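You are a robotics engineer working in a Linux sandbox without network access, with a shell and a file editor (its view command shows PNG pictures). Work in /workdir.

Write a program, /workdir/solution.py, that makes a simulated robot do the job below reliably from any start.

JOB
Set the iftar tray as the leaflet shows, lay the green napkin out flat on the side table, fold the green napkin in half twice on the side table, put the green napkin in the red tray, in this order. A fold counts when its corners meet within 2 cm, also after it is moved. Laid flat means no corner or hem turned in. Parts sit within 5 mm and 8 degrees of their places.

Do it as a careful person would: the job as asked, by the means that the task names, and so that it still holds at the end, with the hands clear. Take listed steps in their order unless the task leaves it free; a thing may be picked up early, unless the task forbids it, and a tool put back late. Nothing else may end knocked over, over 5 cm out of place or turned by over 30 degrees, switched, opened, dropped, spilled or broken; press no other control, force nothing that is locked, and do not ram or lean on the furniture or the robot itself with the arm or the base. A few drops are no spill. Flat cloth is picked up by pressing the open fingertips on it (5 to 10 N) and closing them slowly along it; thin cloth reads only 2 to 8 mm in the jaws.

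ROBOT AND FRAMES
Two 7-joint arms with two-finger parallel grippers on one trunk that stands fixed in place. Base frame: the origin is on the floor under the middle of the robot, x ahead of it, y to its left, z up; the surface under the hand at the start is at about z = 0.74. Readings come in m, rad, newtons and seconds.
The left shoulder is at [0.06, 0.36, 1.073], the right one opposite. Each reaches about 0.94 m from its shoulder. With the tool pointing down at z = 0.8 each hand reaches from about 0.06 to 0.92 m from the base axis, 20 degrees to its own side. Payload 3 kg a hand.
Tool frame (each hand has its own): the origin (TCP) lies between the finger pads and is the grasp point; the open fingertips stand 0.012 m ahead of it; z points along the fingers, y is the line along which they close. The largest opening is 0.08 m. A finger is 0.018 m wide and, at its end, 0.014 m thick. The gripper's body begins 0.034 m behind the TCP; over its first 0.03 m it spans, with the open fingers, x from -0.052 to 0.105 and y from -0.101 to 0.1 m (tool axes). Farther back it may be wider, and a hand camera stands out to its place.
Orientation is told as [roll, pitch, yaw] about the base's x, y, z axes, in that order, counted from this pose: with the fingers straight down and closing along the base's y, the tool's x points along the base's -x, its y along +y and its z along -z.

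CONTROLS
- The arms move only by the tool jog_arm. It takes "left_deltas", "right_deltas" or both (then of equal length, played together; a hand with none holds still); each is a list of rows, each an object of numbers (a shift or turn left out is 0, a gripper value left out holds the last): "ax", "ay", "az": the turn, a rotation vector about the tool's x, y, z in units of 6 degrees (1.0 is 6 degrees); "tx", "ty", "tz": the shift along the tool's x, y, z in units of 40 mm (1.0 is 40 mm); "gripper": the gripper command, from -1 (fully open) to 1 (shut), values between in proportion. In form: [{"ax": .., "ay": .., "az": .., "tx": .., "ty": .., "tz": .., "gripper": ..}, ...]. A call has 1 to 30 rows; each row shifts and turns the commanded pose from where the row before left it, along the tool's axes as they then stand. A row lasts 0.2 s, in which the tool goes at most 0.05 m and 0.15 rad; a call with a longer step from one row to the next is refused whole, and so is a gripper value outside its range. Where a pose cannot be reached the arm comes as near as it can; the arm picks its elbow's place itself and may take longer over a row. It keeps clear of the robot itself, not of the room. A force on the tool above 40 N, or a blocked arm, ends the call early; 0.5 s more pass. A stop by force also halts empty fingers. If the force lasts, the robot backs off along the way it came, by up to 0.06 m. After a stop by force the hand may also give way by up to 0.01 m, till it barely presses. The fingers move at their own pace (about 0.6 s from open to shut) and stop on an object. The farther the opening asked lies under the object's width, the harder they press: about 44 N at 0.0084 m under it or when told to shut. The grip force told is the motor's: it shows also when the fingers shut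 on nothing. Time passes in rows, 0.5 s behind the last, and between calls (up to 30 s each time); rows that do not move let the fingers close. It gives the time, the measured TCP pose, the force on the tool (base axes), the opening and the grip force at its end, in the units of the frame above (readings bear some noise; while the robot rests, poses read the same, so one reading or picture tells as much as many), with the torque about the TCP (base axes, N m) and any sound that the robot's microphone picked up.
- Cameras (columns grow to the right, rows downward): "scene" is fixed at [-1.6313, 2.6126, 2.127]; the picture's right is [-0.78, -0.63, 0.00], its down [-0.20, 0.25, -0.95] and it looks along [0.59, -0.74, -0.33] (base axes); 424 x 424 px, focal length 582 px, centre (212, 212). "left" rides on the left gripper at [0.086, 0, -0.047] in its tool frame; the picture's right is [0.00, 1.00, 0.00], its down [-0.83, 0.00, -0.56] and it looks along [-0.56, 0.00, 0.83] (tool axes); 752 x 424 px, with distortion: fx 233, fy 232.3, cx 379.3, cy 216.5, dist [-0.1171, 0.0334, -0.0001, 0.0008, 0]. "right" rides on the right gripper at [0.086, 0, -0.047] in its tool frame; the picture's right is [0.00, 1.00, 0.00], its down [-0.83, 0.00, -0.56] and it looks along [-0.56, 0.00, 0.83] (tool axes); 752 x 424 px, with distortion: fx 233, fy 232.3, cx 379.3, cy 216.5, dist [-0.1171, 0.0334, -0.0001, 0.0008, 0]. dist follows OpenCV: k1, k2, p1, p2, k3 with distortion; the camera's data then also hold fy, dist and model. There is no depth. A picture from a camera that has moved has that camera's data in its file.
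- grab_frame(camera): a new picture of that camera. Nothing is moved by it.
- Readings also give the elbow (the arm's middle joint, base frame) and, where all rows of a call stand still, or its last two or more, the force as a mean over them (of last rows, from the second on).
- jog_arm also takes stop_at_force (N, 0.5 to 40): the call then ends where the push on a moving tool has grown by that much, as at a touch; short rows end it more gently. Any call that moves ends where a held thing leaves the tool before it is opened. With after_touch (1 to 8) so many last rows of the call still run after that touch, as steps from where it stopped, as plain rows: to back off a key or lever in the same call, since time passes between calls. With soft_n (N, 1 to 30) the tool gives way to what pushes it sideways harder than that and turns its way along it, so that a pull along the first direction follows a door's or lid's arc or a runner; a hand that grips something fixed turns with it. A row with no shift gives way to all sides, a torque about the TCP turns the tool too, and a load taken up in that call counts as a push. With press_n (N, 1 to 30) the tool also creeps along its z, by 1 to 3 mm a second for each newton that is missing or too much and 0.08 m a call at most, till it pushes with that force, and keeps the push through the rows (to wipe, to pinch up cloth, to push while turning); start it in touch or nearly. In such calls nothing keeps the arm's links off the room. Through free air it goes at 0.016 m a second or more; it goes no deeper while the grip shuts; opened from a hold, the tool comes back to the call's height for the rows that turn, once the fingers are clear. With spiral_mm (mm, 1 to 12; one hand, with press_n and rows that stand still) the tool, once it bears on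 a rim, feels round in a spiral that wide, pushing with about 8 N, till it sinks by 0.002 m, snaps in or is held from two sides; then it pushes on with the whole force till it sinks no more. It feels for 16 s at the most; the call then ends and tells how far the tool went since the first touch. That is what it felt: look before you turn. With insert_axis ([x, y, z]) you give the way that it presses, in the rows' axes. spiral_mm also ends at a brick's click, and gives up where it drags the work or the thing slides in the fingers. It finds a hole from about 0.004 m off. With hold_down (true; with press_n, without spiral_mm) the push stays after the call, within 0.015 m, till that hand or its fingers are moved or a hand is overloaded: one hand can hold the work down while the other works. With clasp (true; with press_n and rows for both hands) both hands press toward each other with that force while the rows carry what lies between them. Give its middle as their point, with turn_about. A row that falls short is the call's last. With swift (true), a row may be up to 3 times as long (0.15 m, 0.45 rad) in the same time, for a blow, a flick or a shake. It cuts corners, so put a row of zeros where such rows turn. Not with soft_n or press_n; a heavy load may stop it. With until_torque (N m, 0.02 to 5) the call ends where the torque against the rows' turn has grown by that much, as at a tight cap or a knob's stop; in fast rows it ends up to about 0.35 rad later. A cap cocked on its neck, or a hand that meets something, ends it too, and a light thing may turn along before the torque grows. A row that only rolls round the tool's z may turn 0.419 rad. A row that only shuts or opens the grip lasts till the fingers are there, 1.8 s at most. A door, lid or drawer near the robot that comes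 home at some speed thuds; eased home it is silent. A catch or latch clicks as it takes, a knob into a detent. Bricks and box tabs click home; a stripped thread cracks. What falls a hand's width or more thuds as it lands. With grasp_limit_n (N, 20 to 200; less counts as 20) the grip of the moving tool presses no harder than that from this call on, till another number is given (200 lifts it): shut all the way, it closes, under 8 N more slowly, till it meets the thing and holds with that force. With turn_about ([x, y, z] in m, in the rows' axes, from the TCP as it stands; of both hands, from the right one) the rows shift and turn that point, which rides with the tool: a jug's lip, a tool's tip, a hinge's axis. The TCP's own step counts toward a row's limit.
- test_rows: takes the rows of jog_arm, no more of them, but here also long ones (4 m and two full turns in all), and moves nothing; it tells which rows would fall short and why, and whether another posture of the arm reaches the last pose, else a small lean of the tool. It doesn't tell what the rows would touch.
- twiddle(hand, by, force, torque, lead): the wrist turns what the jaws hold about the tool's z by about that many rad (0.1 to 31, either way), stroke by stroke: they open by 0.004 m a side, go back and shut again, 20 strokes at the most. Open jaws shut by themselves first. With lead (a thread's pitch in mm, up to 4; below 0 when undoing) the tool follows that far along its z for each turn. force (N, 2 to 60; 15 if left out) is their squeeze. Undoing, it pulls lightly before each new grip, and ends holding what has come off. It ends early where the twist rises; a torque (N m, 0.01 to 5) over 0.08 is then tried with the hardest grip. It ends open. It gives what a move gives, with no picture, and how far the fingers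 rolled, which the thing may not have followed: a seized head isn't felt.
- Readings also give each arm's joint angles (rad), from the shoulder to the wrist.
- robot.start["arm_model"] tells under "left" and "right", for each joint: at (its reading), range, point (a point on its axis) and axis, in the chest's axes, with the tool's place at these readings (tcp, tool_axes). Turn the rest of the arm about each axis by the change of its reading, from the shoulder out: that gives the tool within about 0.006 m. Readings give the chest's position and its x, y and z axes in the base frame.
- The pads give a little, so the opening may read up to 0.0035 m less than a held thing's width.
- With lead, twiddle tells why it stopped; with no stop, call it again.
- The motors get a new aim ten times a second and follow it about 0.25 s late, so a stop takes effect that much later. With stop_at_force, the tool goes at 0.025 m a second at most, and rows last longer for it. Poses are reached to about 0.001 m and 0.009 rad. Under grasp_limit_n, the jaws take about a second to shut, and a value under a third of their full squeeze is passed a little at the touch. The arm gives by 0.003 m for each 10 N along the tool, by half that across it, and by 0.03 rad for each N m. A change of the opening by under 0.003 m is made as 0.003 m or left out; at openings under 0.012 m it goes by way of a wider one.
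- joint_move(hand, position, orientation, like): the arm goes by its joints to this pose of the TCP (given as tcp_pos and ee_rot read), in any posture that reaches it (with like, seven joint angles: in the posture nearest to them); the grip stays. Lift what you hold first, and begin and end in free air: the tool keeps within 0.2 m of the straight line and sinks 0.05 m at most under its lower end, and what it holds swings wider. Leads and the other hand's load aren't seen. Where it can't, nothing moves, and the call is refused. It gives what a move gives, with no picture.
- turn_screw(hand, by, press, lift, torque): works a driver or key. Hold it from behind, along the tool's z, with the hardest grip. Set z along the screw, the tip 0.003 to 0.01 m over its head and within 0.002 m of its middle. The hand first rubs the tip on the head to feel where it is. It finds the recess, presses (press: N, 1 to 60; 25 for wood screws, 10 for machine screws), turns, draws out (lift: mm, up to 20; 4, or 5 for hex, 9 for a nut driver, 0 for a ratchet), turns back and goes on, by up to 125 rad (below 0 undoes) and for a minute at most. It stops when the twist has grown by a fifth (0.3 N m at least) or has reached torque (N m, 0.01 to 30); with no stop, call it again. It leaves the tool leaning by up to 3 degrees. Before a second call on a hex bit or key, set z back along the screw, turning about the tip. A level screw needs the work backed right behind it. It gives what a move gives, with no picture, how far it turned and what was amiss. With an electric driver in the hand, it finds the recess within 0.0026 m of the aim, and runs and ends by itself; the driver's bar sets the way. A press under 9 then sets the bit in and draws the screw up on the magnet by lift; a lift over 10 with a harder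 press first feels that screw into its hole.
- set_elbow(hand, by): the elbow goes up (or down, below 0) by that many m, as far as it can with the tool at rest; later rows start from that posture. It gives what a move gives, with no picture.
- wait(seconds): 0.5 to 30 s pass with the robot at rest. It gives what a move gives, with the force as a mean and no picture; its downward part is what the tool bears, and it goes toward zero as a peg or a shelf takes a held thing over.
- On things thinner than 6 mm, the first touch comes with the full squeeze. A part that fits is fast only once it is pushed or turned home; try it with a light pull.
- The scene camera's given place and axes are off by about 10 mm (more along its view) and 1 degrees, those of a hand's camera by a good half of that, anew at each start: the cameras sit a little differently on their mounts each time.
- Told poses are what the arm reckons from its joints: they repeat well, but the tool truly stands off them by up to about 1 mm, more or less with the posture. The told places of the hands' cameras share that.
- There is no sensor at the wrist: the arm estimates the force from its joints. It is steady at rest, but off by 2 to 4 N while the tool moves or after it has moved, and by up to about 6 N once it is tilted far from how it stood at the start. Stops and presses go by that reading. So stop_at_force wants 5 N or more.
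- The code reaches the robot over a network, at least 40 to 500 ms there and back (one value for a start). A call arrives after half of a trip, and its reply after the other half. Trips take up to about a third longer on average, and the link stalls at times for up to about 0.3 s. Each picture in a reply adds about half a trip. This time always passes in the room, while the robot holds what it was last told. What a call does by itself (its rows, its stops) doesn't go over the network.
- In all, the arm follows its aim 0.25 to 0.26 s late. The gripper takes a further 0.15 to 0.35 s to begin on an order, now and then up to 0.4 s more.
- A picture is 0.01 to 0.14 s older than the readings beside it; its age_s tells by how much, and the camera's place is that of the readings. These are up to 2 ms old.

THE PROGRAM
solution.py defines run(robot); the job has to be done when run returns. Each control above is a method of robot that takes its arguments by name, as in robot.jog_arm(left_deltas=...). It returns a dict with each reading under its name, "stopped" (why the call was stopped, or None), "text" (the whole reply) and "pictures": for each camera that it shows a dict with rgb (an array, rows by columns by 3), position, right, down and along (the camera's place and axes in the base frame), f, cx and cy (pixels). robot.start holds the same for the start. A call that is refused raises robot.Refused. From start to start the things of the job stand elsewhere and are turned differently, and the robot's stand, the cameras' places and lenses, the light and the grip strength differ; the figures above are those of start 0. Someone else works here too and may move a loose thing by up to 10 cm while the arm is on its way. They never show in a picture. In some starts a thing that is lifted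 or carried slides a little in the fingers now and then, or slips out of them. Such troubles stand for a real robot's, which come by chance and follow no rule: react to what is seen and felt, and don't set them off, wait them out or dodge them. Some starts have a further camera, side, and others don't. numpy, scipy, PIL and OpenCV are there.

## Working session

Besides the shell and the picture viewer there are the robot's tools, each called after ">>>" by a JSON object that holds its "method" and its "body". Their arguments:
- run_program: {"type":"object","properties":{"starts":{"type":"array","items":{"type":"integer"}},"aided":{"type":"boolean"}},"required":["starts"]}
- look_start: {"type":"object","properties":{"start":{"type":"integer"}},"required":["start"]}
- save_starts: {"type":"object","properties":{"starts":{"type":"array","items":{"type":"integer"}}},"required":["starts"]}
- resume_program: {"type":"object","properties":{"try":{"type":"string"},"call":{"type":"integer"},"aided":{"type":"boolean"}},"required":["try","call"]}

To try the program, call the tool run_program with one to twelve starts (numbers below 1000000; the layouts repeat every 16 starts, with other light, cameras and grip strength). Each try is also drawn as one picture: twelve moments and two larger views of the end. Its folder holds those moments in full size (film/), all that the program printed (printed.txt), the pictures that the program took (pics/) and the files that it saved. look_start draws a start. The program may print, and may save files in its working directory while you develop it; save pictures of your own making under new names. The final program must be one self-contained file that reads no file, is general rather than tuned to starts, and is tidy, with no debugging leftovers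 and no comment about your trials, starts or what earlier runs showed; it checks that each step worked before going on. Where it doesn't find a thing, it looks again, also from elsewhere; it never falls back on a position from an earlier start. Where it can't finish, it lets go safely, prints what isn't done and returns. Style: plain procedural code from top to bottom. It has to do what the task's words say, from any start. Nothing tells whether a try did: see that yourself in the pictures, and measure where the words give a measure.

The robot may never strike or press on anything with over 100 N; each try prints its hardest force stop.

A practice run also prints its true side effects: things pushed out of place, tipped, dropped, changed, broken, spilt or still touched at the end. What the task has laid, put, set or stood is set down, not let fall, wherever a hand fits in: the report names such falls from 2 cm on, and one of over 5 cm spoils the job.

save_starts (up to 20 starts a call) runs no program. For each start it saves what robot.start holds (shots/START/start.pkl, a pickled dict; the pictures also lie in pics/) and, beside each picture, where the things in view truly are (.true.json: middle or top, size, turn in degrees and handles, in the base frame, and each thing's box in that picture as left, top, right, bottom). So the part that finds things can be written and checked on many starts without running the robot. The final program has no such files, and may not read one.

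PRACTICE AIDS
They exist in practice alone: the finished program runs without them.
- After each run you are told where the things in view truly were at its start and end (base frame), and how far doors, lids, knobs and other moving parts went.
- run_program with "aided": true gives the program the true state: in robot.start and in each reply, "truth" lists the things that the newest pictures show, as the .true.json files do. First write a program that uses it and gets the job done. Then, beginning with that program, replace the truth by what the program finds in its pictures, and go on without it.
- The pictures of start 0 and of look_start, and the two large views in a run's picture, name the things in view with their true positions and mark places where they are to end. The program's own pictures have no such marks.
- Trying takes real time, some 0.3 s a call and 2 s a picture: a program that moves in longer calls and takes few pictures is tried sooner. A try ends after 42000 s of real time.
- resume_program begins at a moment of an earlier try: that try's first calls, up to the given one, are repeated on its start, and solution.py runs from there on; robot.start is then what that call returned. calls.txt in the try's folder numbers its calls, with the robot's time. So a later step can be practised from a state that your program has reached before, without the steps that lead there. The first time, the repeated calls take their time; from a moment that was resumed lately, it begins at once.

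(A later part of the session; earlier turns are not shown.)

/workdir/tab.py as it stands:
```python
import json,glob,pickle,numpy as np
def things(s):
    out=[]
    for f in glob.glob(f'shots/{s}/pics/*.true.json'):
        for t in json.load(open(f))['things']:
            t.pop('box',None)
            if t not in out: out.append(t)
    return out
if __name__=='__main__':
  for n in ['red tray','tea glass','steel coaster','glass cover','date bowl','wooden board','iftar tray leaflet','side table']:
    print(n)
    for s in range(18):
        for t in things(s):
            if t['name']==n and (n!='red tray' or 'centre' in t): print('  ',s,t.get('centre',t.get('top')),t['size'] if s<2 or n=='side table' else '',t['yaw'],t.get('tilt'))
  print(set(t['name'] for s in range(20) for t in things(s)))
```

```bash
cd /workdir
cat > solution.py <<'E'
import numpy as np, pickle, time, os
from scipy.spatial.transform import Rotation as Rot
R0=np.diag([-1.,1,-1])
def rpy(r,p,y): return Rot.from_euler('xyz',[r,p,y]).as_matrix()@R0
def run(robot):
    S={'r':robot.start}
    print(os.getcwd(), robot.start.keys())
    log=[]
    def pose(h):
        r=S['r']; return np.array(r[h+'_tcp_pos']), rpy(*r[h+'_ee_rot'])
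    def move(h,p1,R1):
        p0,Ra=pose(h); p1=np.array(p1)
        rv=Rot.from_matrix(Ra.T@R1).as_rotvec()
        n=int(max(1,np.ceil(np.linalg.norm(p1-p0)/0.04),np.ceil(np.linalg.norm(rv)/0.13)))
        rows=[]
        for i in range(n):
            R=Ra@Rot.from_rotvec(rv*i/n).as_matrix()
            t=R.T@(p1-p0)/n/0.04; a=np.degrees(rv/n)/6
            rows.append(dict(zip(('tx','ty','tz','ax','ay','az'),map(float,[*t,*a]))))
        t0=time.time()
        r=robot.jog_arm(**{h+'_deltas':rows}); S['r']=r
        p,R=pose(h)
        print('move',n,round(time.time()-t0,2),r['time'],r['stopped'],(p-p1).round(4),Rot.from_matrix(R.T@R1).as_rotvec().round(4),list(r['pictures']))
        return r
    def snap(h):
        t0=time.time()
        r=robot.grab_frame(camera=h); log.append((h,S['r'],r))
        print('snap',round(time.time()-t0,2))
        return r
    d=np.radians
    r=move('right',[0.55,-0.25,1.0],rpy(0,0,0)); print(r['text'], r.keys())
    r=snap('right'); print(r['text'],r.keys(),{k:v for k,v in r['pictures']['right'].items() if k!='rgb'})
    print(r.get('truth'))
    for y in (-0.21,-0.32,-0.41):
        move('right',[0.72,y,0.90],rpy(0,d(-30),0)); snap('right')
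    for y in (-0.2,-0.35):
        move('right',[0.72,y,1.02],rpy(0,d(-30),0)); snap('right')
    move('right',[0.6,-0.25,1.0],rpy(0,d(20),0)); snap('right')
    move('right',[0.6,-0.5,1.0],rpy(0,d(34),0)); snap('right')
    move('right',[0.72,-0.52,0.9],rpy(0,d(0),0)); snap('right')
    move('right',[0.6,-0.5,1.0],rpy(0,d(0),0))
    move('left',[0.62,0.02,0.9],rpy(0,d(20),0)); snap('left')
    print(robot.test_rows(left_deltas=[{'tx':-20.0}])['text'])
    pickle.dump(log,open('log.pkl','wb'))
E
```

```text
(no output)
```

>>> {"method": "run_program", "body": {"starts": [0], "aided": true}}

```text
start 0: the program ran to its end; ended at 25 s after 22 calls; force stops 0; side effects: none; picture: runs/002_start0/film.png
truly, at the start (base frame, m): red tray middle [0.552, -0.247, 0.748], turned -87.0 degrees; steel coaster middle [0.555, -0.552, 0.758], turned -90.0 degrees; tea glass middle [0.762, -0.505, 0.766], turned -89.0 degrees; glass cover middle [0.661, -0.447, 0.766], turned -91.0 degrees; date bowl middle [0.495, -0.474, 0.762], turned -90.0 degrees; date middle [0.35, -0.45, 0.749], turned 60.0 degrees; date middle [0.393, -0.556, 0.759], turned -13.0 degrees; date middle [0.491, -0.623, 0.749], turned 180.0 degrees; green napkin middle [0.619, 0.002, 0.754], its own corners [[0.577, -0.013, 0.741], [0.538, 0.052, 0.742], [0.603, 0.085, 0.746], [0.677, -0.109, 0.741]], 32% lying open; side table top [0.725, -0.265, 0.74], turned -90.0 degrees; red tray top [0.498, -0.249, 0.744], turned -87.0 degrees; wooden board middle [0.53, -0.51, 0.745], turned -90.0 degrees; iftar tray leaflet middle [0.872, -0.259, 0.873], turned -86.0 degrees
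truly, at the end (base frame, m): red tray middle [0.552, -0.247, 0.748], turned -87.0 degrees; steel coaster middle [0.555, -0.552, 0.758], turned -90.0 degrees; tea glass middle [0.762, -0.505, 0.766], turned -89.0 degrees; glass cover middle [0.661, -0.447, 0.766], turned -91.0 degrees; date bowl middle [0.495, -0.474, 0.762], turned -90.0 degrees; date middle [0.35, -0.45, 0.749], turned 60.0 degrees; date middle [0.393, -0.556, 0.759], turned -13.0 degrees; date middle [0.491, -0.623, 0.749], turned 180.0 degrees; green napkin middle [0.619, 0.002, 0.754], its own corners [[0.577, -0.013, 0.741], [0.538, 0.052, 0.742], [0.603, 0.085, 0.746], [0.677, -0.109, 0.741]], 32% lying open; side table top [0.725, -0.265, 0.74], turned -90.0 degrees; red tray top [0.498, -0.249, 0.744], turned -87.0 degrees; wooden board middle [0.53, -0.51, 0.745], turned -90.0 degrees; iftar tray leaflet middle [0.872, -0.259, 0.873], turned -86.0 degrees; layer cake middle [0.685, 0.154, 0.525], turned -86.0 degrees; layer cake middle [0.755, 0.154, 0.525], turned -95.0 degrees; platter middle [0.755, 0.12, 0.516], turned -90.0 degrees
7, 'foot_top_z': [0.727, 0.806]}, {'name': 'glass cover', 'centre': [0.661, -0.447, 0.766], 'size': [0.062, 0.062, 0.033], 'yaw': -91.0, 'tilt': 0, 'foot_top_z': [0.75, 0.783]}, {'name': 'date bowl', 'centre': [0.495, -0.474, 0.762], 'size': [0.084, 0.082, 0.025], 'yaw': -90.0, 'tilt': 0, 'foot_top_z': [0.75, 0.775]}, {'name': 'date', 'centre': [0.35, -0.45, 0.749], 'size': [0.036, 0.018, 0.017], 'yaw': 60.0, 'tilt': 180, 'foot_top_z': [0.74, 0.757]}, {'name': 'date', 'centre': [0.393, -0.556, 0.759], 'size': [0.036, 0.018, 0.017], 'yaw': -13.0, 'tilt': 0, 'foot_top_z': [0.75, 0.767]}, {'name': 'date', 'centre': [0.491, -0.623, 0.749], 'size': [0.036, 0.018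, 0.017], 'yaw': 180.0, 'tilt': 180, 'foot_top_z': [0.74, 0.757]}, {'name': 'green napkin', 'centre': [0.619, 0.002, 0.754], 'corners': [[0.517, 0.007, 0.751], [0.677, -0.109, 0.741], [0.733, -0.021, 0.744], [0.633, 0.113, 0.756]], 'top_z': 0.788, 'own_corners': [[0.577, -0.013, 0.741], [0.538, 0.052, 0.742], [0.603, 0.085, 0.746], [0.677, -0.109, 0.741]], 'lies_open': 0.32}, {'name': 'side table', 'top': [0.725, -0.265, 0.74], 'size': [1.22, 0.8], 'yaw': -90.0}, {'name': 'red tray', 'top': [0.498, -0.249, 0.744], 'size': [0.2, 0.196], 'yaw': -87.0}, {'name': 'iftar tray leaflet', 'centre': [0.872, -0.259, 0.873], 'size': [0.42, 0.193, 0.265], 'yaw': -86.0, 'tilt': 0, 'foot_top_z': [0.74, 1.005]}, {'name': 'wooden board', 'centre': [0.53, -0.51, 0.745], 'size': [0.17, 0.3, 0.01], 'yaw': -90.0, 'tilt': 0, 'foot_top_z': [0.74, 0.75]}]
move 6 3.91 3.5 None [ 0.0004 -0.0003  0.0002] [ 0.003  -0.0016 -0.    ] []
snap 1.52
move 3 3.39 5.1 None [-0.0006  0.0003 -0.0002] [ 0.0015 -0.0016 -0.0061] []
snap 1.98
move 3 4.72 7.5 None [ 0.0003  0.     -0.0002] [-0.004   0.0034  0.0052] []
snap 1.66
move 7 5.02 9.8 None [ 0.0004 -0.0013  0.0009] [ 0.0005  0.0004 -0.0026] []
snap 1.44
move 4 4.21 11.7 None [-0.0003 -0.0002 -0.0003] [ 0.0025  0.0004 -0.0026] []
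snap 1.89
move 7 6.42 14.8 None [ 0.0007 -0.0001 -0.0006] [-0.0057  0.0001  0.0019] []
snap 1.77
move 7 6.36 18.0 None [-0.001   0.0007  0.0005] [0.0009 0.0004 0.0017] []
snap 2.0
move 5 4.23 19.9 None [-0.0003 -0.0004 -0.0005] [ 0.005 -0.005 -0.003] []
snap 1.77
move 4 5.95 22.6 None [ 0.0001 -0.0002 -0.0005] [-0.     0.002 -0.003] []
move 7 4.56 24.6 None [-0.0002 -0.0005  0.0004] [-0.0013 -0.0019 -0.0019] []
snap 2.03
left hand would fall short: row 1 (row 1: the arm is stretched; short by 0.697 m and 0.0 rad; no clear posture reaches the last pose from here)
```

```bash
cd /workdir; ls -R runs | head -80; cut -c1-600 runs/002_start0/printed.txt | head -60; cat runs/002_start0/calls.txt | cut -c1-200
```

```text
runs:
002_start0

runs/002_start0:
calls.txt
film
film.png
log.pkl
pics
printed.txt
solution.py

runs/002_start0/film:
00_0s.png
01_0s.png
02_5s.png
03_5s.png
04_12s.png
05_12s.png
06_18s.png
07_18s.png
08_25s.png
09_25s.png
10_25s.png
11_25s.png

runs/002_start0/pics:
000_left.json
000_left.png
000_right.json
000_right.png
000_scene.json
000_scene.png
002_right.json
002_right.png
004_right.json
004_right.png
007_right.json
007_right.png
009_right.json
009_right.png
011_right.json
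011_right.png
014_right.json
014_right.png
016_right.json
016_right.png
019_right.json
019_right.png
021_right.json
021_right.png
025_left.json
025_left.png
/workdir/runs/002_start0 dict_keys(['stopped', 'text', 'time', 'left_tcp_pos', 'left_ee_rot', 'left_wrist_force', 'left_wrist_torque', 'left_finger_gap', 'left_finger_force', 'left_joint angles', 'left_elbow', 'right_tcp_pos', 'right_ee_rot', 'right_wrist_force', 'right_wrist_torque', 'right_finger_gap', 'right_finger_force', 'right_joint angles', 'right_elbow', 'chest position', 'chest axes', 'truth', 'pictures', 'arm_model'])
move 3 2.98 1.2 None [-0.0005  0.0004  0.0002] [-0.004  0.     0.002] []
time: 1.2
left_tcp_pos: [0.4077, 0.0457, 1.0638]
left_ee_rot: [0.0, 0.0, 0.0]
left_wrist_force: [-0.7, -0.1, -0.2]
left_wrist_torque: [0.06, -0.24, -0.14]
left_finger_gap: 0.08
left_finger_force: 0.1
left_joint angles: [0.614, -0.227, 0.115, 2.342, 0.03, 1.025, 0.712]
left_elbow: [0.062, 0.3467, 1.3992]
right_tcp_pos: [0.5495, -0.2496, 1.0002]
right_ee_rot: [-0.004, 0.0, 0.002]
right_wrist_force: [-1.2, -0.4, 0.7]
right_wrist_torque: [0.22, -0.11, 0.1]
right_finger_gap: 0.08
right_finger_force: 0.1
right_joint angles: [0.101, -0.045, 0.12, 2.32, 0.002, 0.869, 0.218]
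right_elbow: [0.126, -0.343, 1.3919]
right joints allow a turn about the tool's z of: [1.745, -3.84]
chest position: [-0.0004, -0.0003, 1.0729]
chest axes: [[1.0, 0.0, 0.0002], [0.0, 1.0, 0.0], [-0.0002, 0.0, 1.0]] dict_keys(['stopped', 'text', 'time', 'left_tcp_pos', 'left_ee_rot', 'left_wrist_force', 'left_wrist_torque', 'left_finger_gap', 'left_finger_force', 'left_joint angles', 'left_elbow', 'right_tcp_pos', 'right_ee_rot', 'right_wrist_force', 'right_wrist_torque', 'right_finger_gap', 'right_finger_force', 'right_joint angles', 'right_elbow', "right joints allow a turn about the tool's z of", 'chest position', 'chest axes', 'truth', 'pictures'])
snap 1.96
taken dict_keys(['stopped', 'text', 'taken', 'truth', 'pictures']) {'position': array([ 0.4646, -0.2507,  1.0459]), 'right': array([-0.0021,  1.    , -0.0039]), 'down': array([0.8264, 0.004 , 0.563 ]), 'along': array([ 0.563 , -0.002 , -0.8265]), 'f': 233.0, 'cx': 379.3, 'cy': 216.5, 'fy': 232.3, 'dist': array([-1.171e-01,  3.340e-02, -1.000e-04,  8.000e-04,  0.000e+00]), 'model': 'radial', 'age_s': 0.023}
[{'name': 'red tray', 'centre': [0.552, -0.247, 0.748], 'size': [0.22, 0.32, 0.016], 'yaw': -87.0, 'tilt': 0, 'foot_top_z': [0.74, 0.756]}, {'name': 'steel coaster', 'centre': [0.555, -0.552, 0.758], 'size': [0.06, 0.058, 0.016], 'yaw': -90.0, 'tilt': 0, 'foot_top_z': [0.75, 0.766]}, {'name': 'tea glass', 'centre': [0.762, -0.505, 0.766], 'size': [0.058, 0.057, 0.088], 'yaw': -89.0, 'tilt': 87, 'foot_top_z': [0.727, 0.806]}, {'name': 'glass cover', 'centre': [0.661, -0.447, 0.766], 'size': [0.062, 0.062, 0.033], 'yaw': -91.0, 'tilt': 0, 'foot_top_z': [0.75, 0.783]}, {'name': 'date bowl', 'cent
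move 6 3.91 3.5 None [ 0.0004 -0.0003  0.0002] [ 0.003  -0.0016 -0.    ] []
snap 1.52
move 3 3.39 5.1 None [-0.0006  0.0003 -0.0002] [ 0.0015 -0.0016 -0.0061] []
snap 1.98
move 3 4.72 7.5 None [ 0.0003  0.     -0.0002] [-0.004   0.0034  0.0052] []
snap 1.66
move 7 5.02 9.8 None [ 0.0004 -0.0013  0.0009] [ 0.0005  0.0004 -0.0026] []
snap 1.44
move 4 4.21 11.7 None [-0.0003 -0.0002 -0.0003] [ 0.0025  0.0004 -0.0026] []
snap 1.89
move 7 6.42 14.8 None [ 0.0007 -0.0001 -0.0006] [-0.0057  0.0001  0.0019] []
snap 1.77
move 7 6.36 18.0 None [-0.001   0.0007  0.0005] [0.0009 0.0004 0.0017] []
snap 2.0
move 5 4.23 19.9 None [-0.0003 -0.0004 -0.0005] [ 0.005 -0.005 -0.003] []
snap 1.77
move 4 5.95 22.6 None [ 0.0001 -0.0002 -0.0005] [-0.     0.002 -0.003] []
move 7 4.56 24.6 None [-0.0002 -0.0005  0.0004] [-0.0013 -0.0019 -0.0019] []
snap 2.03
left hand would fall short: row 1 (row 1: the arm is stretched; short by 0.697 m and 0.0 rad; no clear posture reaches the last pose from here)
1 1.2 s jog_arm
2 1.4 s grab_frame
3 3.5 s jog_arm
4 3.8 s grab_frame
5 5.1 s jog_arm
6 5.3 s grab_frame
7 7.5 s jog_arm
8 7.6 s grab_frame
9 9.8 s jog_arm
10 10.0 s grab_frame
11 11.7 s jog_arm
12 11.9 s grab_frame
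13 14.8 s jog_arm
14 15.0 s grab_frame
15 18.0 s jog_arm
16 18.1 s grab_frame
17 19.9 s jog_arm
18 20.2 s grab_frame
19 22.6 s jog_arm
20 24.6 s jog_arm
21 24.8 s grab_frame
22 25.1 s test_rows
```

View /workdir/runs/002_start0/film.png

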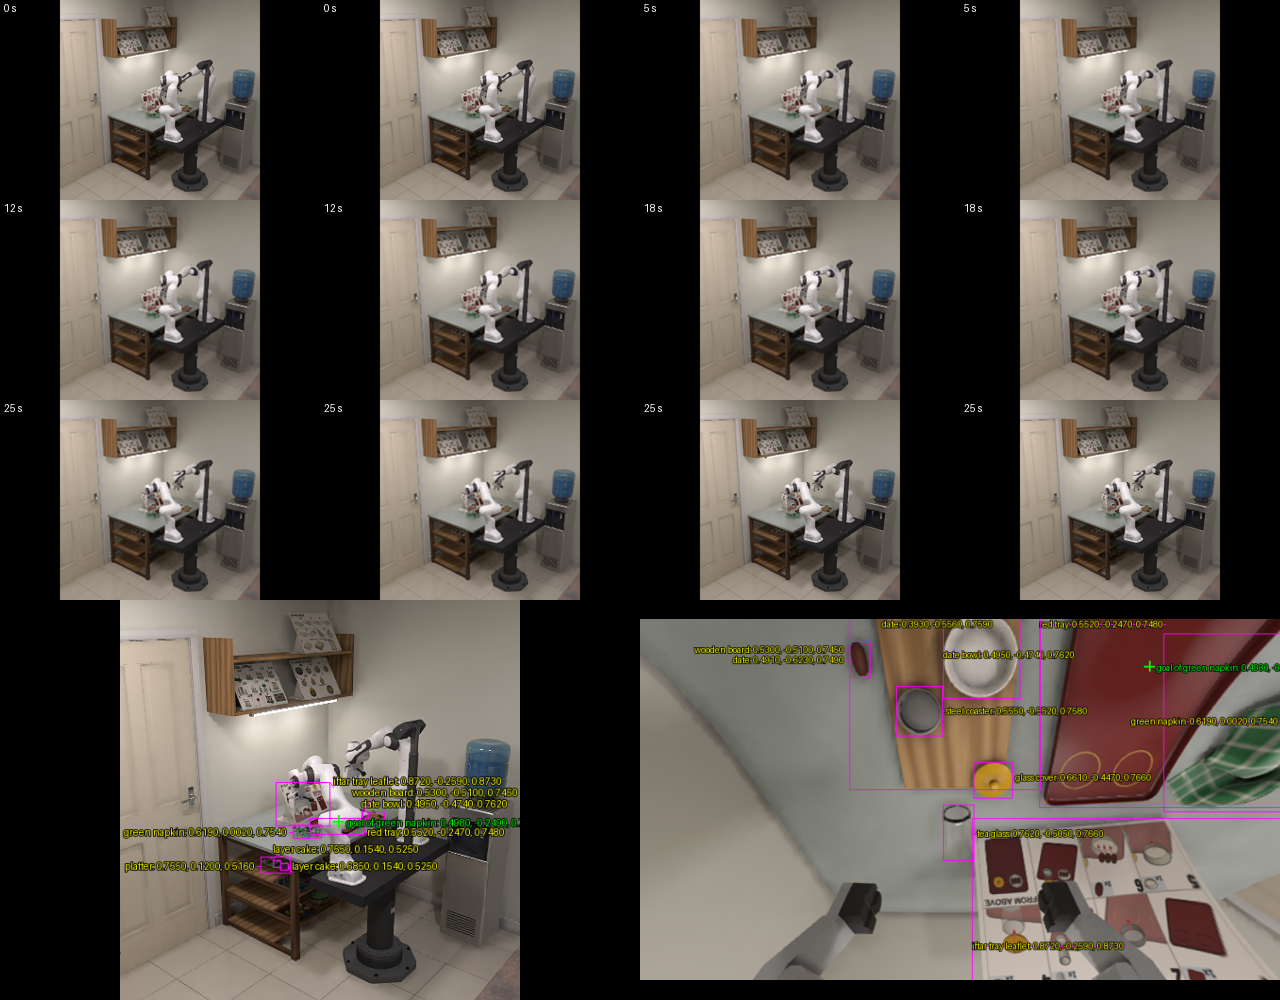

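```bash
cd /workdir && python3 -c "
import cv2,numpy as np
L=lambda n:cv2.imread(f'runs/002_start0/pics/{n}.png')[::-1,::-1]
cv2.imwrite('v/a.png',np.vstack([np.hstack([L('011_right'),L('014_right')]),np.hstack([L('004_right'),L('009_right')]),np.hstack([L('019_right'),L('021_right')]),np.hstack([L('016_right'),L('025_left')])]))"
```

```text
(no output)
```

View /workdir/v/a.png

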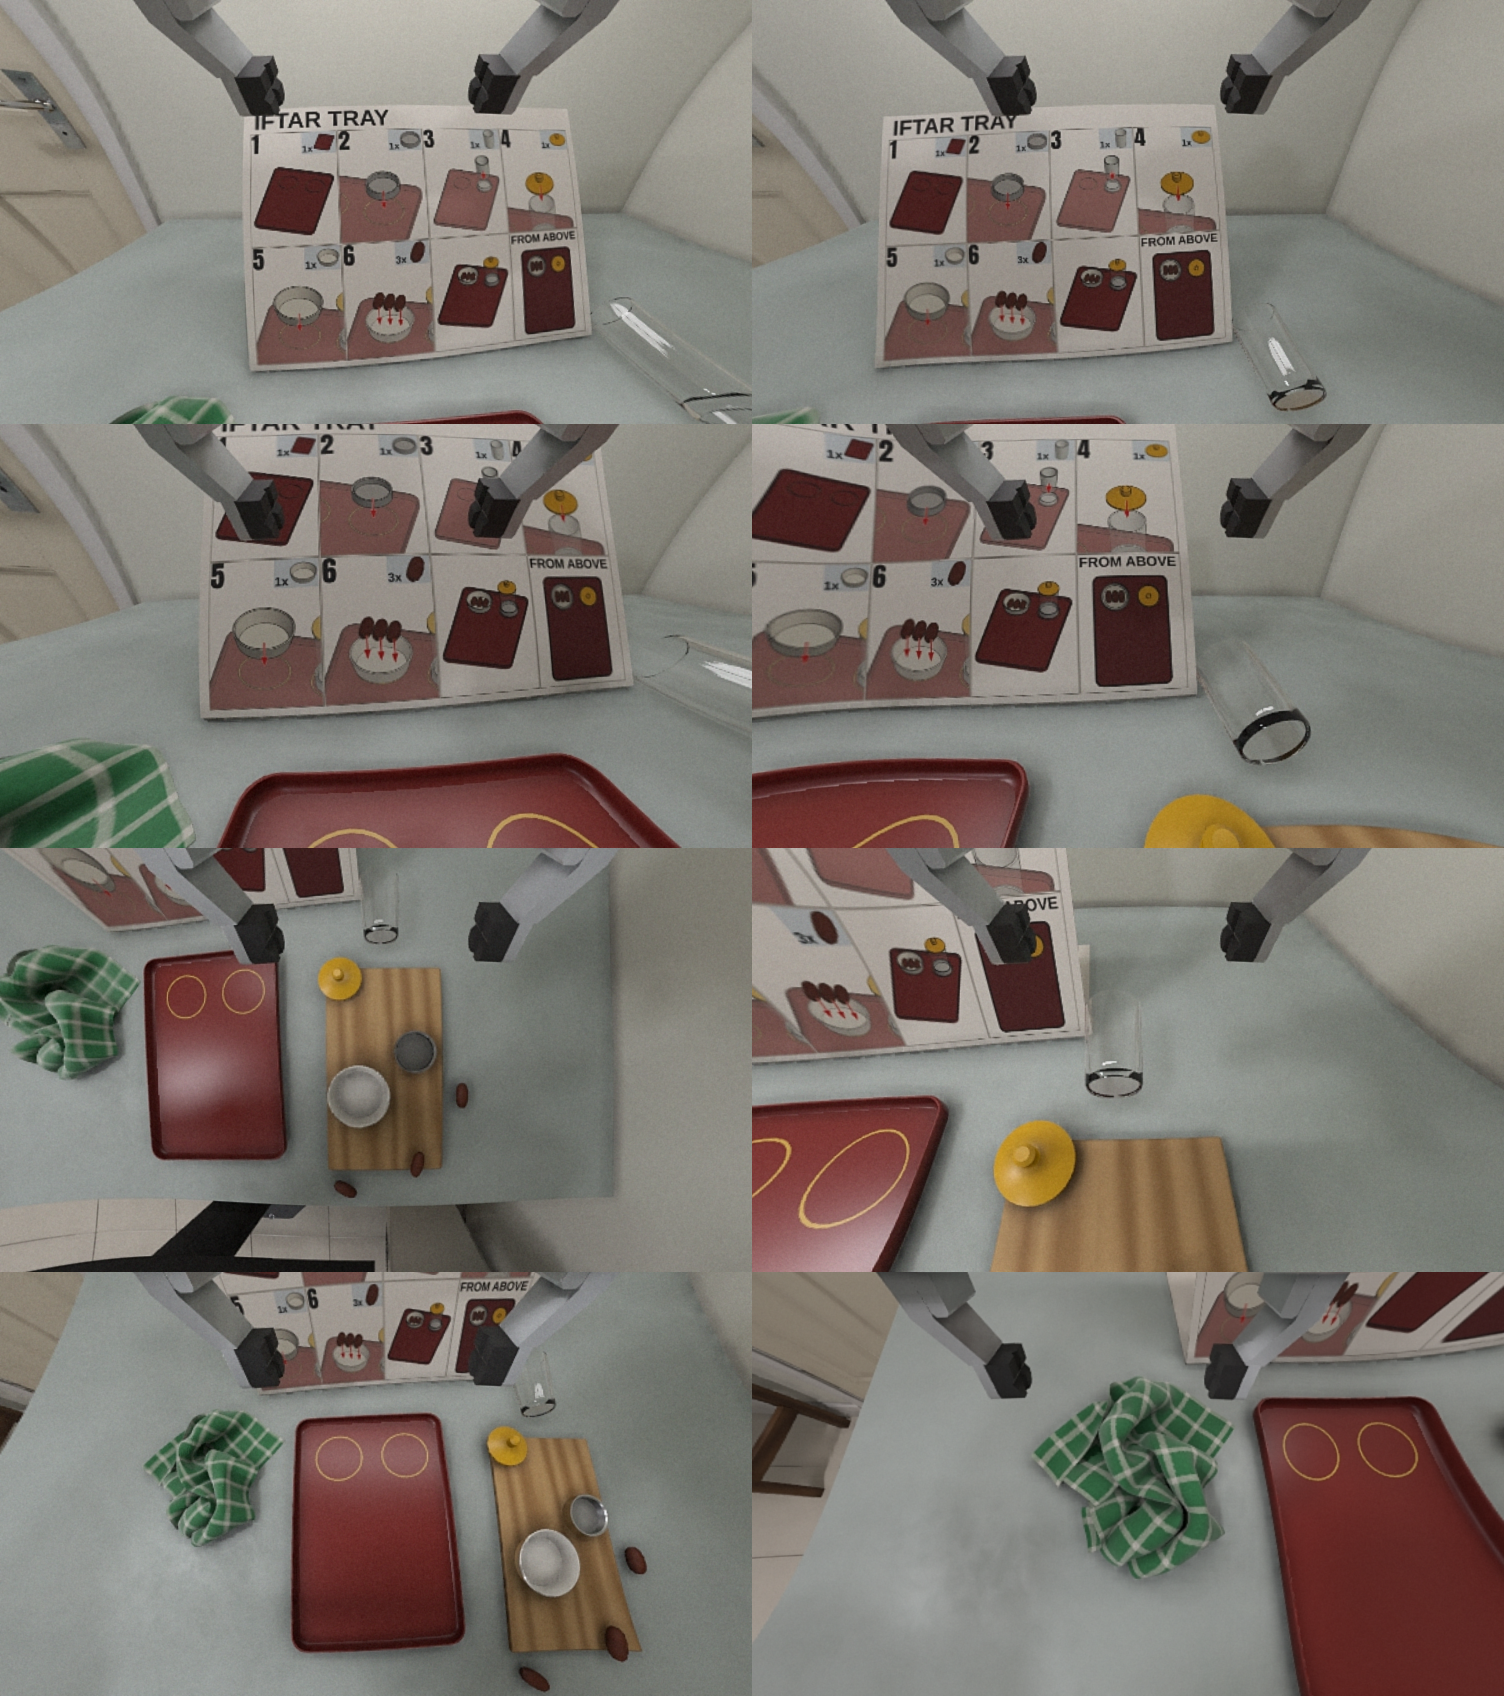

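```bash
cd /workdir && mkdir -p src exp && cat > src/a_motion.py <<'E'
import cv2
import numpy as np
from scipy import ndimage
from scipy.optimize import least_squares
from scipy.spatial.transform import Rotation

HANDS = ("left", "right")
UP = np.array([0.0, 0.0, 1.0])
TOOL_DOWN = np.diag([-1.0, 1.0, -1.0])
TIP = 0.012           # fingertips ahead of the TCP
MAX_GAP = 0.08

# What the program knows: the robot, its last readings, and all that it has measured.
S = {}


# ---------------------------------------------------------------- geometry

def unit(v):
    return np.asarray(v, float) / max(np.linalg.norm(v), 1e-12)


def wrap(angle, period=360.0):
    return (angle + period / 2) % period - period / 2


def heading(v):
    return np.degrees(np.arctan2(v[1], v[0]))


def direction(degrees):
    return np.array([np.cos(np.radians(degrees)), np.sin(np.radians(degrees))])


def at(xy, z):
    return np.array([xy[0], xy[1], z], float)


def turn(axis, degrees):
    return Rotation.from_rotvec(unit(axis) * np.radians(degrees)).as_matrix()


def attitude(yaw, pitch=0.0, roll=0.0):
    """Tool axes. At yaw 0 the camera looks along +x; a positive pitch lifts it."""
    return Rotation.from_euler("xyz", [roll, pitch, yaw], degrees=True).as_matrix() @ TOOL_DOWN


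# ---------------------------------------------------------------- moving

def pose(hand):
    reading = S["reading"]
    axes = Rotation.from_euler("xyz", reading[hand + "_ee_rot"]).as_matrix() @ TOOL_DOWN
    return np.array(reading[hand + "_tcp_pos"]), axes


def gap(hand):
    return S["reading"][hand + "_finger_gap"]


def force(hand):
    return np.array(S["reading"][hand + "_wrist_force"])


def grip_value(opening):
    return float(np.clip(1 - 2 * opening / MAX_GAP, -1, 1))


def jog(rows, **options):
    S["reading"] = S["robot"].jog_arm(**{hand + "_deltas": r for hand, r in rows.items()}, **options)
    return S["reading"]["stopped"]


def angles_of(hand, axes):
    """Yaw, pitch and roll, with the yaw counted within the span of this hand's wrist."""
    roll, pitch, yaw = Rotation.from_matrix(axes @ TOOL_DOWN).as_euler("xyz", degrees=True)
    middle = 70.0 if hand == "right" else -70.0
    return np.array([middle + wrap(yaw - middle), pitch, roll])


def row_between(a, b):
    shift = a[1].T @ (b[0] - a[0]) / 0.04
    twist = Rotation.from_matrix(a[1].T @ b[1]).as_rotvec(degrees=True) / 6
    return dict(zip(("tx", "ty", "tz", "ax", "ay", "az"), map(float, (*shift, *twist))))


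def rows_along(paths, step, swing=7.5):
    """Rows that lead each hand through its poses, the hands keeping pace."""
    last = {hand: pose(hand) for hand in paths}
    rows = {hand: [] for hand in paths}
    for goals in zip(*paths.values()):
        legs = {hand: (last[hand][0], goal[0] - last[hand][0], angles_of(hand, last[hand][1]),
                       angles_of(hand, goal[1]) - angles_of(hand, last[hand][1]))
                for hand, goal in zip(paths, goals)}
        count = max(max(np.linalg.norm(leg[1]) / step, np.abs(leg[3]).sum() / swing) for leg in legs.values())
        count = max(1, int(np.ceil(count)))
        for hand, (place, shift, angles, change) in legs.items():
            for part in np.arange(1, count + 1) / count:
                here = place + part * shift, attitude(*(angles + part * change))
                rows[hand].append(row_between(last[hand], here))
                last[hand] = here
    return rows


def follow(paths, step=0.045, opening=None, **options):
    """Move through the poses in paths[hand]. Gives the reason of a stop, or None."""
    rows = rows_along(paths, step)
    if opening is not None:
        for r in rows.values():
            r[0]["gripper"] = grip_value(opening)
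    for first in range(0, len(next(iter(rows.values()))), 30):
        stopped = jog({hand: r[first:first + 30] for hand, r in rows.items()}, **options)
        if stopped:
            return stopped
    return None


def move(hand, place, axes=None, **options):
    return follow({hand: [(np.asarray(place, float), pose(hand)[1] if axes is None else axes)]}, **options)


def set_fingers(hand, opening, **options):
    jog({hand: [{"gripper": grip_value(opening)}]}, **options)
    return gap(hand)
E
cat > exp/common.py <<'E'
import pickle, time
LOG=[]
np.set_printoptions(precision=4,suppress=True,linewidth=200)
def tr(name):
    return [t for t in S.get('truth',[]) if t['name']==name]
def snap(h,tag=''):
    r=S['robot'].grab_frame(camera=h)
    if 'truth' in r:
        names={t['name'] for t in r['truth']}
        S['truth']=[t for t in S.get('truth',[]) if t['name'] not in names]+r['truth']
    LOG.append(dict(hand=h,tag=tag,reading={k:v for k,v in S['reading'].items() if k not in('pictures',)},pic=r['pictures'][h],truth=r.get('truth')))
    return r['pictures'][h]
def rep(h,tag=''):
    r=S['reading']; print(tag,'t',r['time'],round(time.time()-S['t0']),r['stopped'],pose(h)[0],angles_of(h,pose(h)[1]).round(1),'F',force(h),'gap',gap(h),r[h+'_finger_force'],flush=True)
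def run(robot):
    S.update(robot=robot,reading=robot.start,truth=robot.start.get('truth',[]),t0=time.time())
    try: main(robot)
    finally: pickle.dump(LOG,open('log.pkl','wb'))
E
cat > exp/e1.py <<'E'
def main(robot):
    T=np.array(tr('red tray')[0]['centre'])
    B=np.array(tr('wooden board')[0]['centre'])
    N=np.array(tr('green napkin')[0]['centre'])
    R=[((0.0,0.0,1.02),0,30),((0.02,0.1,0.98),70,25),((0.0,-0.02,0.95),-50,15),((0.05,0.2,1.0),20,20),((0.05,0.0,0.92),30,0),((0.0,0.1,1.0),140,25)]
    L=[((0.0,0.1,1.02),0,30),((0.0,0.15,0.98),-70,25),((0.0,0.0,0.95),40,15),((0.0,0.25,1.0),-30,10),((0.0,0.05,0.92),-50,0),((0.0,0.15,1.0),-130,25)]
    for (r,l) in zip(R,L):
        print(follow({'right':[(at(B[:2]+r[0][:2],r[0][2]),attitude(r[1],r[2]))],'left':[(at(N[:2]+l[0][:2],l[0][2]),attitude(l[1],l[2]))]}))
        snap('right'); snap('left'); rep('right'); rep('left')
E
cat src/a_motion.py exp/common.py exp/e1.py > solution.py
```

```text
(no output)
```

>>> {"method": "run_program", "body": {"starts": [1,6,8,9], "aided": true}}

```text
start 1: the program ran to its end; ended at 25 s after 18 calls; force stops 0; side effects: none; picture: runs/003_start1/film.png
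truly, at the start (base frame, m): red tray middle [0.529, -0.245, 0.748], turned -99.0 degrees; steel coaster middle [0.523, -0.606, 0.755], turned 19.0 degrees; tea glass middle [0.67, -0.584, 0.794], turned -171.0 degrees; glass cover middle [0.64, -0.466, 0.766], turned -90.0 degrees; date bowl middle [0.539, -0.449, 0.762], turned 81.0 degrees; date middle [0.387, -0.608, 0.753], turned 82.0 degrees; date middle [0.45, -0.442, 0.759], turned 133.0 degrees; date middle [0.412, -0.56, 0.759], turned 8.0 degrees; green napkin middle [0.53, -0.015, 0.754], its own corners [[0.491, -0.026, 0.741], [0.456, 0.033, 0.757], [0.534, 0.103, 0.77], [0.599, -0.123, 0.741]], 36% lying open; side table top [0.725, -0.265, 0.74], turned -90.0 degrees; red tray top [0.475, -0.237, 0.744], turned -99.0 degrees; wooden board middle [0.53, -0.51, 0.745], turned -90.0 degrees; iftar tray leaflet middle [0.834, -0.257, 0.873], turned -86.0 degrees
truly, at the end (base frame, m): red tray middle [0.529, -0.245, 0.748], turned -99.0 degrees; steel coaster middle [0.523, -0.606, 0.755], turned 19.0 degrees; tea glass middle [0.67, -0.584, 0.794], turned -171.0 degrees; glass cover middle [0.64, -0.466, 0.766], turned -90.0 degrees; date bowl middle [0.539, -0.449, 0.762], turned 81.0 degrees; date middle [0.387, -0.608, 0.753], turned 82.0 degrees; date middle [0.45, -0.442, 0.759], turned 133.0 degrees; date middle [0.412, -0.56, 0.759], turned 8.0 degrees; green napkin middle [0.53, -0.015, 0.754], its own corners [[0.491, -0.026, 0.741], [0.456, 0.033, 0.757], [0.534, 0.103, 0.77], [0.599, -0.123, 0.741]], 36% lying open; side table top [0.725, -0.265, 0.74], turned -90.0 degrees; red tray top [0.475, -0.237, 0.744], turned -99.0 degrees; wooden board middle [0.53, -0.51, 0.745], turned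 -90.0 degrees; iftar tray leaflet middle [0.834, -0.257, 0.873], turned -86.0 degrees
None
 t 2.6 9 None [ 0.5297 -0.5095  1.0207] [-0.2 29.9 -0.2] F [-1.2 -1.9 -1. ] gap 0.08 0.1
 t 2.6 9 None [0.5296 0.0843 1.0196] [ 0.1 29.9  0.2] F [-1.1 -0.8 -1.1] gap 0.08 0.0
None
 t 6.7 20 None [ 0.5492 -0.411   0.9793] [70.  24.7 -0. ] F [ 0.5 -1.9 -0.8] gap 0.08 0.0
 t 6.7 20 None [0.5304 0.1352 0.9801] [-70.1  25.   -0.4] F [-1.9 -0.6  1.2] gap 0.08 0.1
None
 t 11.4 30 None [ 0.5304 -0.53    0.9507] [-50.   15.   -0.3] F [ 0.9 -2.5 -1. ] gap 0.08 0.1
 t 11.4 30 None [ 0.5293 -0.0147  0.95  ] [40.1 14.8 -0.4] F [ 0.6 -0.5 -0.8] gap 0.08 0.1
None
 t 15.4 40 None [ 0.5803 -0.31    0.9994] [20.  20.1  0.1] F [-1.2 -0.9 -1.1] gap 0.08 0.1
 t 15.4 40 None [0.5324 0.2333 1.0015] [-30.3  10.2   0. ] F [-0.6 -0.4 -0.9] gap 0.08 0.1
None
 t 18.4 48 None [ 0.5815 -0.5082  0.9213] [30.1 -0.1 -0.1] F [ 1.9 -1.  -0.8] gap 0.08 0.1
 t 18.4 48 None [0.5301 0.0371 0.9191] [-50.1   0.   -0.2] F [ 1.  -1.4 -0.5] gap 0.08 0.1
None
 t 24.1 64 None [ 0.5289 -0.4111  0.9992] [140.   25.1  -0.2] F [ 0.7 -0.9 -3.1] gap 0.08 0.2
 t 24.1 64 None [0.5285 0.1338 1.0009] [-129.9   25.2    0.1] F [-0.5  1.1 -0.3] gap 0.08 0.0

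start 6: the program ran to its end; ended at 22 s after 18 calls; force stops 0; side effects: none; picture: runs/003_start6/film.png
truly, at the start (base frame, m): red tray middle [0.49, -0.126, 0.748], turned 171.0 degrees; steel coaster middle [0.455, -0.452, 0.758], turned -90.0 degrees; tea glass middle [0.549, -0.493, 0.794], turned 101.0 degrees; glass cover middle [0.557, -0.357, 0.766], turned -63.0 degrees; date bowl middle [0.284, -0.314, 0.76], turned 87.0 degrees; date middle [0.379, -0.453, 0.759], turned -9.0 degrees; date middle [0.36, -0.513, 0.749], turned -130.0 degrees; date middle [0.284, -0.423, 0.759], turned 14.0 degrees; green napkin middle [0.407, 0.13, 0.757], its own corners [[0.372, 0.108, 0.741], [0.372, 0.176, 0.786], [0.378, 0.209, 0.741], [0.488, 0.058, 0.741]], 29% lying open; side table top [0.625, -0.165, 0.74], turned -90.0 degrees; red tray top [0.498, -0.071, 0.744], turned 171.0 degrees; iftar tray leaflet middle [0.794, -0.206, 0.873], turned -84.0 degrees; wooden board middle [0.43, -0.41, 0.745], turned -90.0 degrees
truly, at the end (base frame, m): red tray middle [0.49, -0.126, 0.748], turned 171.0 degrees; steel coaster middle [0.455, -0.452, 0.758], turned -90.0 degrees; tea glass middle [0.549, -0.493, 0.794], turned 101.0 degrees; glass cover middle [0.557, -0.357, 0.766], turned -63.0 degrees; date bowl middle [0.284, -0.314, 0.76], turned 87.0 degrees; date middle [0.379, -0.453, 0.759], turned -9.0 degrees; date middle [0.36, -0.513, 0.749], turned -130.0 degrees; date middle [0.284, -0.423, 0.759], turned 14.0 degrees; green napkin middle [0.407, 0.13, 0.757], its own corners [[0.372, 0.108, 0.741], [0.372, 0.176, 0.786], [0.378, 0.209, 0.741], [0.488, 0.058, 0.741]], 29% lying open; side table top [0.625, -0.165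, 0.74], turned -90.0 degrees; red tray top [0.498, -0.071, 0.744], turned 171.0 degrees; wooden board middle [0.43, -0.41, 0.745], turned -90.0 degrees; iftar tray leaflet middle [0.794, -0.206, 0.873], turned -84.0 degrees
None
 t 1.9 8 None [ 0.4295 -0.4102  1.0207] [ 0.2 30.   0.4] F [ 1.6  0.5 -0.1] gap 0.0801 0.1
 t 1.9 8 None [0.4073 0.2298 1.0204] [-0.1 29.9  0. ] F [ 0.6  0.1 -0.6] gap 0.0801 0.1
None
 t 5.5 18 None [ 0.4506 -0.3101  0.9789] [69.7 25.3 -0.3] F [ 1.2 -0.3  0. ] gap 0.0801 0.0
 t 5.5 18 None [0.4068 0.2797 0.9791] [-70.   24.9   0.1] F [-0.5 -0.8  0.9] gap 0.0801 0.2
None
 t 10.5 31 None [ 0.4296 -0.43    0.9501] [-50.   15.    0.1] F [ 0.4  1.1 -0.5] gap 0.0801 0.0
 t 10.5 31 None [0.4076 0.1306 0.9502] [40.2 15.1 -0.1] F [-0.7  1.3 -0.1] gap 0.0801 0.1
None
 t 14.1 42 None [ 0.4797 -0.2097  0.9989] [20.2 20.4 -0.3] F [ 1.4 -0.6 -1.5] gap 0.0801 0.1
 t 14.1 42 None [0.4071 0.3797 1.0016] [-30.4  10.2   0.1] F [-1.3 -1.7 -0.4] gap 0.0801 0.0
None
 t 16.5 50 None [ 0.4798 -0.4095  0.9192] [29.9 -0.1  0.3] F [ 0.3  0.4 -0.7] gap 0.0801 0.1
 t 16.5 50 None [0.408  0.1802 0.9189] [-49.8   0.3   0.3] F [ 0.7 -0.1 -0.2] gap 0.0801 0.1
None
 t 21.7 66 None [ 0.4303 -0.3101  0.9999] [139.9  25.    0. ] F [ 0.  -1.2  0.4] gap 0.0801 0.0
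 t 21.7 66 None [0.407  0.2796 0.9994] [-129.9   24.8    0.3] F [-1.7 -0.3  0.1] gap 0.0801 0.0

start 8: the program ran to its end; ended at 26 s after 18 calls; force stops 0; side effects: none; picture: runs/003_start8/film.png
truly, at the start (base frame, m): red tray middle [0.537, -0.228, 0.748], turned 118.0 degrees; steel coaster middle [0.549, -0.602, 0.756], turned 141.0 degrees; tea glass middle [0.761, -0.572, 0.767], turned -96.0 degrees; glass cover middle [0.635, -0.462, 0.766], turned -88.0 degrees; date bowl middle [0.533, -0.478, 0.762], turned 122.0 degrees; date middle [0.435, -0.446, 0.759], turned 55.0 degrees; date middle [0.349, -0.554, 0.749], turned 52.0 degrees; date middle [0.444, -0.562, 0.759], turned 6.0 degrees; green napkin middle [0.525, -0.003, 0.755], its own corners [[0.494, -0.027, 0.741], [0.475, 0.029, 0.78], [0.474, 0.06, 0.745], [0.62, -0.059, 0.759]], 29% lying open; side table top [0.725, -0.265, 0.74], turned -90.0 degrees; red tray top [0.586, -0.202, 0.744], turned 118.0 degrees; wooden board middle [0.526, -0.51, 0.745], turned -88.0 degrees; iftar tray leaflet middle [0.901, -0.309, 0.873], turned -94.0 degrees
truly, at the end (base frame, m): red tray middle [0.537, -0.228, 0.748], turned 118.0 degrees; steel coaster middle [0.549, -0.602, 0.756], turned 141.0 degrees; tea glass middle [0.761, -0.572, 0.767], turned -96.0 degrees; glass cover middle [0.635, -0.462, 0.766], turned -88.0 degrees; date bowl middle [0.533, -0.478, 0.762], turned 122.0 degrees; date middle [0.435, -0.446, 0.759], turned 55.0 degrees; date middle [0.349, -0.554, 0.749], turned 52.0 degrees; date middle [0.444, -0.562, 0.759], turned 6.0 degrees; green napkin middle [0.525, -0.003, 0.755], its own corners [[0.494, -0.027, 0.741], [0.475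, 0.029, 0.78], [0.474, 0.06, 0.745], [0.62, -0.059, 0.759]], 29% lying open; side table top [0.725, -0.265, 0.74], turned -90.0 degrees; red tray top [0.586, -0.202, 0.744], turned 118.0 degrees; wooden board middle [0.526, -0.51, 0.745], turned -88.0 degrees; iftar tray leaflet middle [0.901, -0.309, 0.873], turned -94.0 degrees
None
 t 2.4 9 None [ 0.5257 -0.5102  1.0194] [ 0.1 29.9  0. ] F [-0.5 -2.6  0.2] gap 0.08 0.0
 t 2.4 9 None [0.525  0.097  1.0199] [-0.2 29.9 -0.2] F [0.4 1.3 0.4] gap 0.08 0.0
None
 t 6.8 20 None [ 0.5461 -0.4101  0.98  ] [70.1 25.1  0.4] F [-2.6 -0.6 -0.6] gap 0.08 0.1
 t 6.8 20 None [0.5244 0.1469 0.9802] [-69.9  25.2  -0.2] F [-1.  -1.1  0.9] gap 0.08 0.1
None
 t 12.0 32 None [ 0.5253 -0.5304  0.9511] [-50.2  14.9   0.1] F [-1.3 -1.3 -0.7] gap 0.08 0.0
 t 12.0 32 None [ 0.5254 -0.0025  0.9499] [40.  14.9 -0.2] F [ 1.4 -0.3  0.5] gap 0.08 0.1
None
 t 16.5 43 None [ 0.5757 -0.3103  0.9992] [20.2 20.   0.2] F [-2.8 -0.8 -1.3] gap 0.08 0.1
 t 16.5 43 None [0.5256 0.2468 1.0004] [-30.2  10.1   0.1] F [ 0.  -0.1 -1.6] gap 0.08 0.0
None
 t 19.3 52 None [ 0.5754 -0.5119  0.9215] [29.8 -0.1 -0.3] F [-2.4 -0.5 -0.7] gap 0.08 0.1
 t 19.3 52 None [0.5254 0.0465 0.9198] [-50.2   0.    0. ] F [-1.4 -1.3 -1.1] gap 0.08 0.0
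None
 t 25.5 69 None [ 0.5271 -0.4078  0.9996] [140.1  24.8   0.1] F [-3.7 -1.1  0.8] gap 0.08 0.0
 t 25.5 69 None [0.5245 0.1472 0.9998] [-129.8   25.2   -0.1] F [ 0.1 -2.5 -1.4] gap 0.08 0.0

start 9: the program ran to its end; ended at 20 s after 18 calls; force stops 0; side effects: none; picture: runs/003_start9/film.png
truly, at the start (base frame, m): red tray middle [0.464, 0.047, 0.748], turned -85.0 degrees; steel coaster middle [0.437, -0.306, 0.755], turned 102.0 degrees; tea glass middle [0.65, -0.343, 0.767], turned 63.0 degrees; glass cover middle [0.593, -0.177, 0.763], turned 58.0 degrees; date bowl middle [0.325, -0.202, 0.762], turned 91.0 degrees; date middle [0.484, -0.164, 0.759], turned -14.0 degrees; date middle [0.285, -0.126, 0.759], turned 85.0 degrees; date middle [0.296, -0.326, 0.749], turned -22.0 degrees; green napkin middle [0.424, 0.277, 0.756], its own corners [[0.399, 0.246, 0.741], [0.338, 0.263, 0.75], [0.368, 0.312, 0.744], [0.532, 0.223, 0.741]], 30% lying open; side table top [0.625, 0.035, 0.74], turned -90.0 degrees; red tray top [0.409, 0.043, 0.744], turned -85.0 degrees; wooden board middle [0.43, -0.21, 0.745], turned -90.0 degrees; iftar tray leaflet middle [0.795, -0.025, 0.873], turned -88.0 degrees
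truly, at the end (base frame, m): red tray middle [0.464, 0.047, 0.748], turned -85.0 degrees; steel coaster middle [0.437, -0.306, 0.755], turned 102.0 degrees; tea glass middle [0.65, -0.343, 0.767], turned 63.0 degrees; glass cover middle [0.593, -0.177, 0.763], turned 58.0 degrees; date bowl middle [0.325, -0.202, 0.762], turned 91.0 degrees; date middle [0.484, -0.164, 0.759], turned -14.0 degrees; date middle [0.285, -0.126, 0.759], turned 85.0 degrees; date middle [0.296, -0.326, 0.749], turned -22.0 degrees; green napkin middle [0.424, 0.277, 0.756], its own corners [[0.399, 0.246, 0.741], [0.338, 0.263, 0.75], [0.368, 0.312, 0.744], [0.532, 0.223, 0.741]], 30% lying open; side table top [0.625, 0.035, 0.74], turned -90.0 degrees; red tray top [0.409, 0.043, 0.744], turned -85.0 degrees; wooden board middle [0.43, -0.21, 0.745], turned -90.0 degrees; iftar tray leaflet middle [0.795, -0.025, 0.873], turned -88.0 degrees
None
 t 1.7 8 None [ 0.43   -0.2105  1.0204] [-0.1 30.   0. ] F [ 1.3 -1.9  0.1] gap 0.08 0.1
 t 1.7 8 None [0.4243 0.3759 1.0204] [ 0.1 30.  -0.1] F [ 1.5 -0.8 -0.4] gap 0.08 0.0
None
 t 4.9 17 None [ 0.4499 -0.109   0.9801] [70.  25.3 -0.1] F [-0.6 -3.4 -0.3] gap 0.08 0.0
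 t 4.9 17 None [0.4235 0.4278 0.9796] [-70.4  24.8   0.1] F [ 0.8 -1.2  2.2] gap 0.08 0.1
None
 t 9.6 30 None [ 0.4299 -0.2304  0.9486] [-50.4  15.4  -0. ] F [1.1 0.5 0. ] gap 0.08 0.1
 t 9.6 30 None [0.4251 0.2772 0.9491] [40.7 14.8  0.6] F [ 1.2 -1.2  1.3] gap 0.08 0.1
None
 t 12.8 39 None [ 0.478  -0.009   1.0003] [20.3 19.8  0. ] F [ 0.2 -2.2 -1.1] gap 0.08 0.0
 t 12.8 39 None [0.4246 0.5277 0.9988] [-30.3  10.   -0.3] F [ 2.2 -1.8  0.9] gap 0.08 0.0
None
 t 14.8 46 None [ 0.4797 -0.2109  0.9206] [30.3  0.   0.1] F [-0.2 -0.3 -0.5] gap 0.08 0.2
 t 14.8 46 None [0.4246 0.3272 0.9197] [-49.8   0.    0.1] F [ 0.2  0.5 -0.4] gap 0.08 0.2
None
 t 19.3 58 None [ 0.4308 -0.1097  0.9996] [140.   25.3   0. ] F [-1.5 -0.8 -2.4] gap 0.08 0.1
 t 19.3 58 None [0.4243 0.4267 1.0005] [-130.3   25.     0.1] F [ 2.9 -2.8 -0.2] gap 0.08 0.0
```

```bash
cd /workdir; ls -la --time-style=full-iso runs/*/log.pkl runs/*/solution.py
```

```text
-rw-r--r-- 1 agent agent  9629909 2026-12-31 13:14:54.476234944 +0000 runs/002_start0/log.pkl
-rw-r--r-- 1 agent agent     2063 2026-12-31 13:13:42.642517683 +0000 runs/002_start0/solution.py
-rw-r--r-- 1 agent agent 11534160 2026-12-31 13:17:45.152641271 +0000 runs/003_start1/log.pkl
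-rw-r--r-- 1 agent agent     5783 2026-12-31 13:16:40.231700801 +0000 runs/003_start1/solution.py
-rw-r--r-- 1 agent agent 11533839 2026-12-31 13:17:49.036243289 +0000 runs/003_start6/log.pkl
-rw-r--r-- 1 agent agent     5783 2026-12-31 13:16:42.478800640 +0000 runs/003_start6/solution.py
-rw-r--r-- 1 agent agent 11533729 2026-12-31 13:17:50.733661467 +0000 runs/003_start8/log.pkl
-rw-r--r-- 1 agent agent     5783 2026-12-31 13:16:40.559104559 +0000 runs/003_start8/solution.py
-rw-r--r-- 1 agent agent 11533715 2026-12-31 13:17:38.084242766 +0000 runs/003_start9/log.pkl
-rw-r--r-- 1 agent agent     5783 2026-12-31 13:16:38.930740263 +0000 runs/003_start9/solution.py
```

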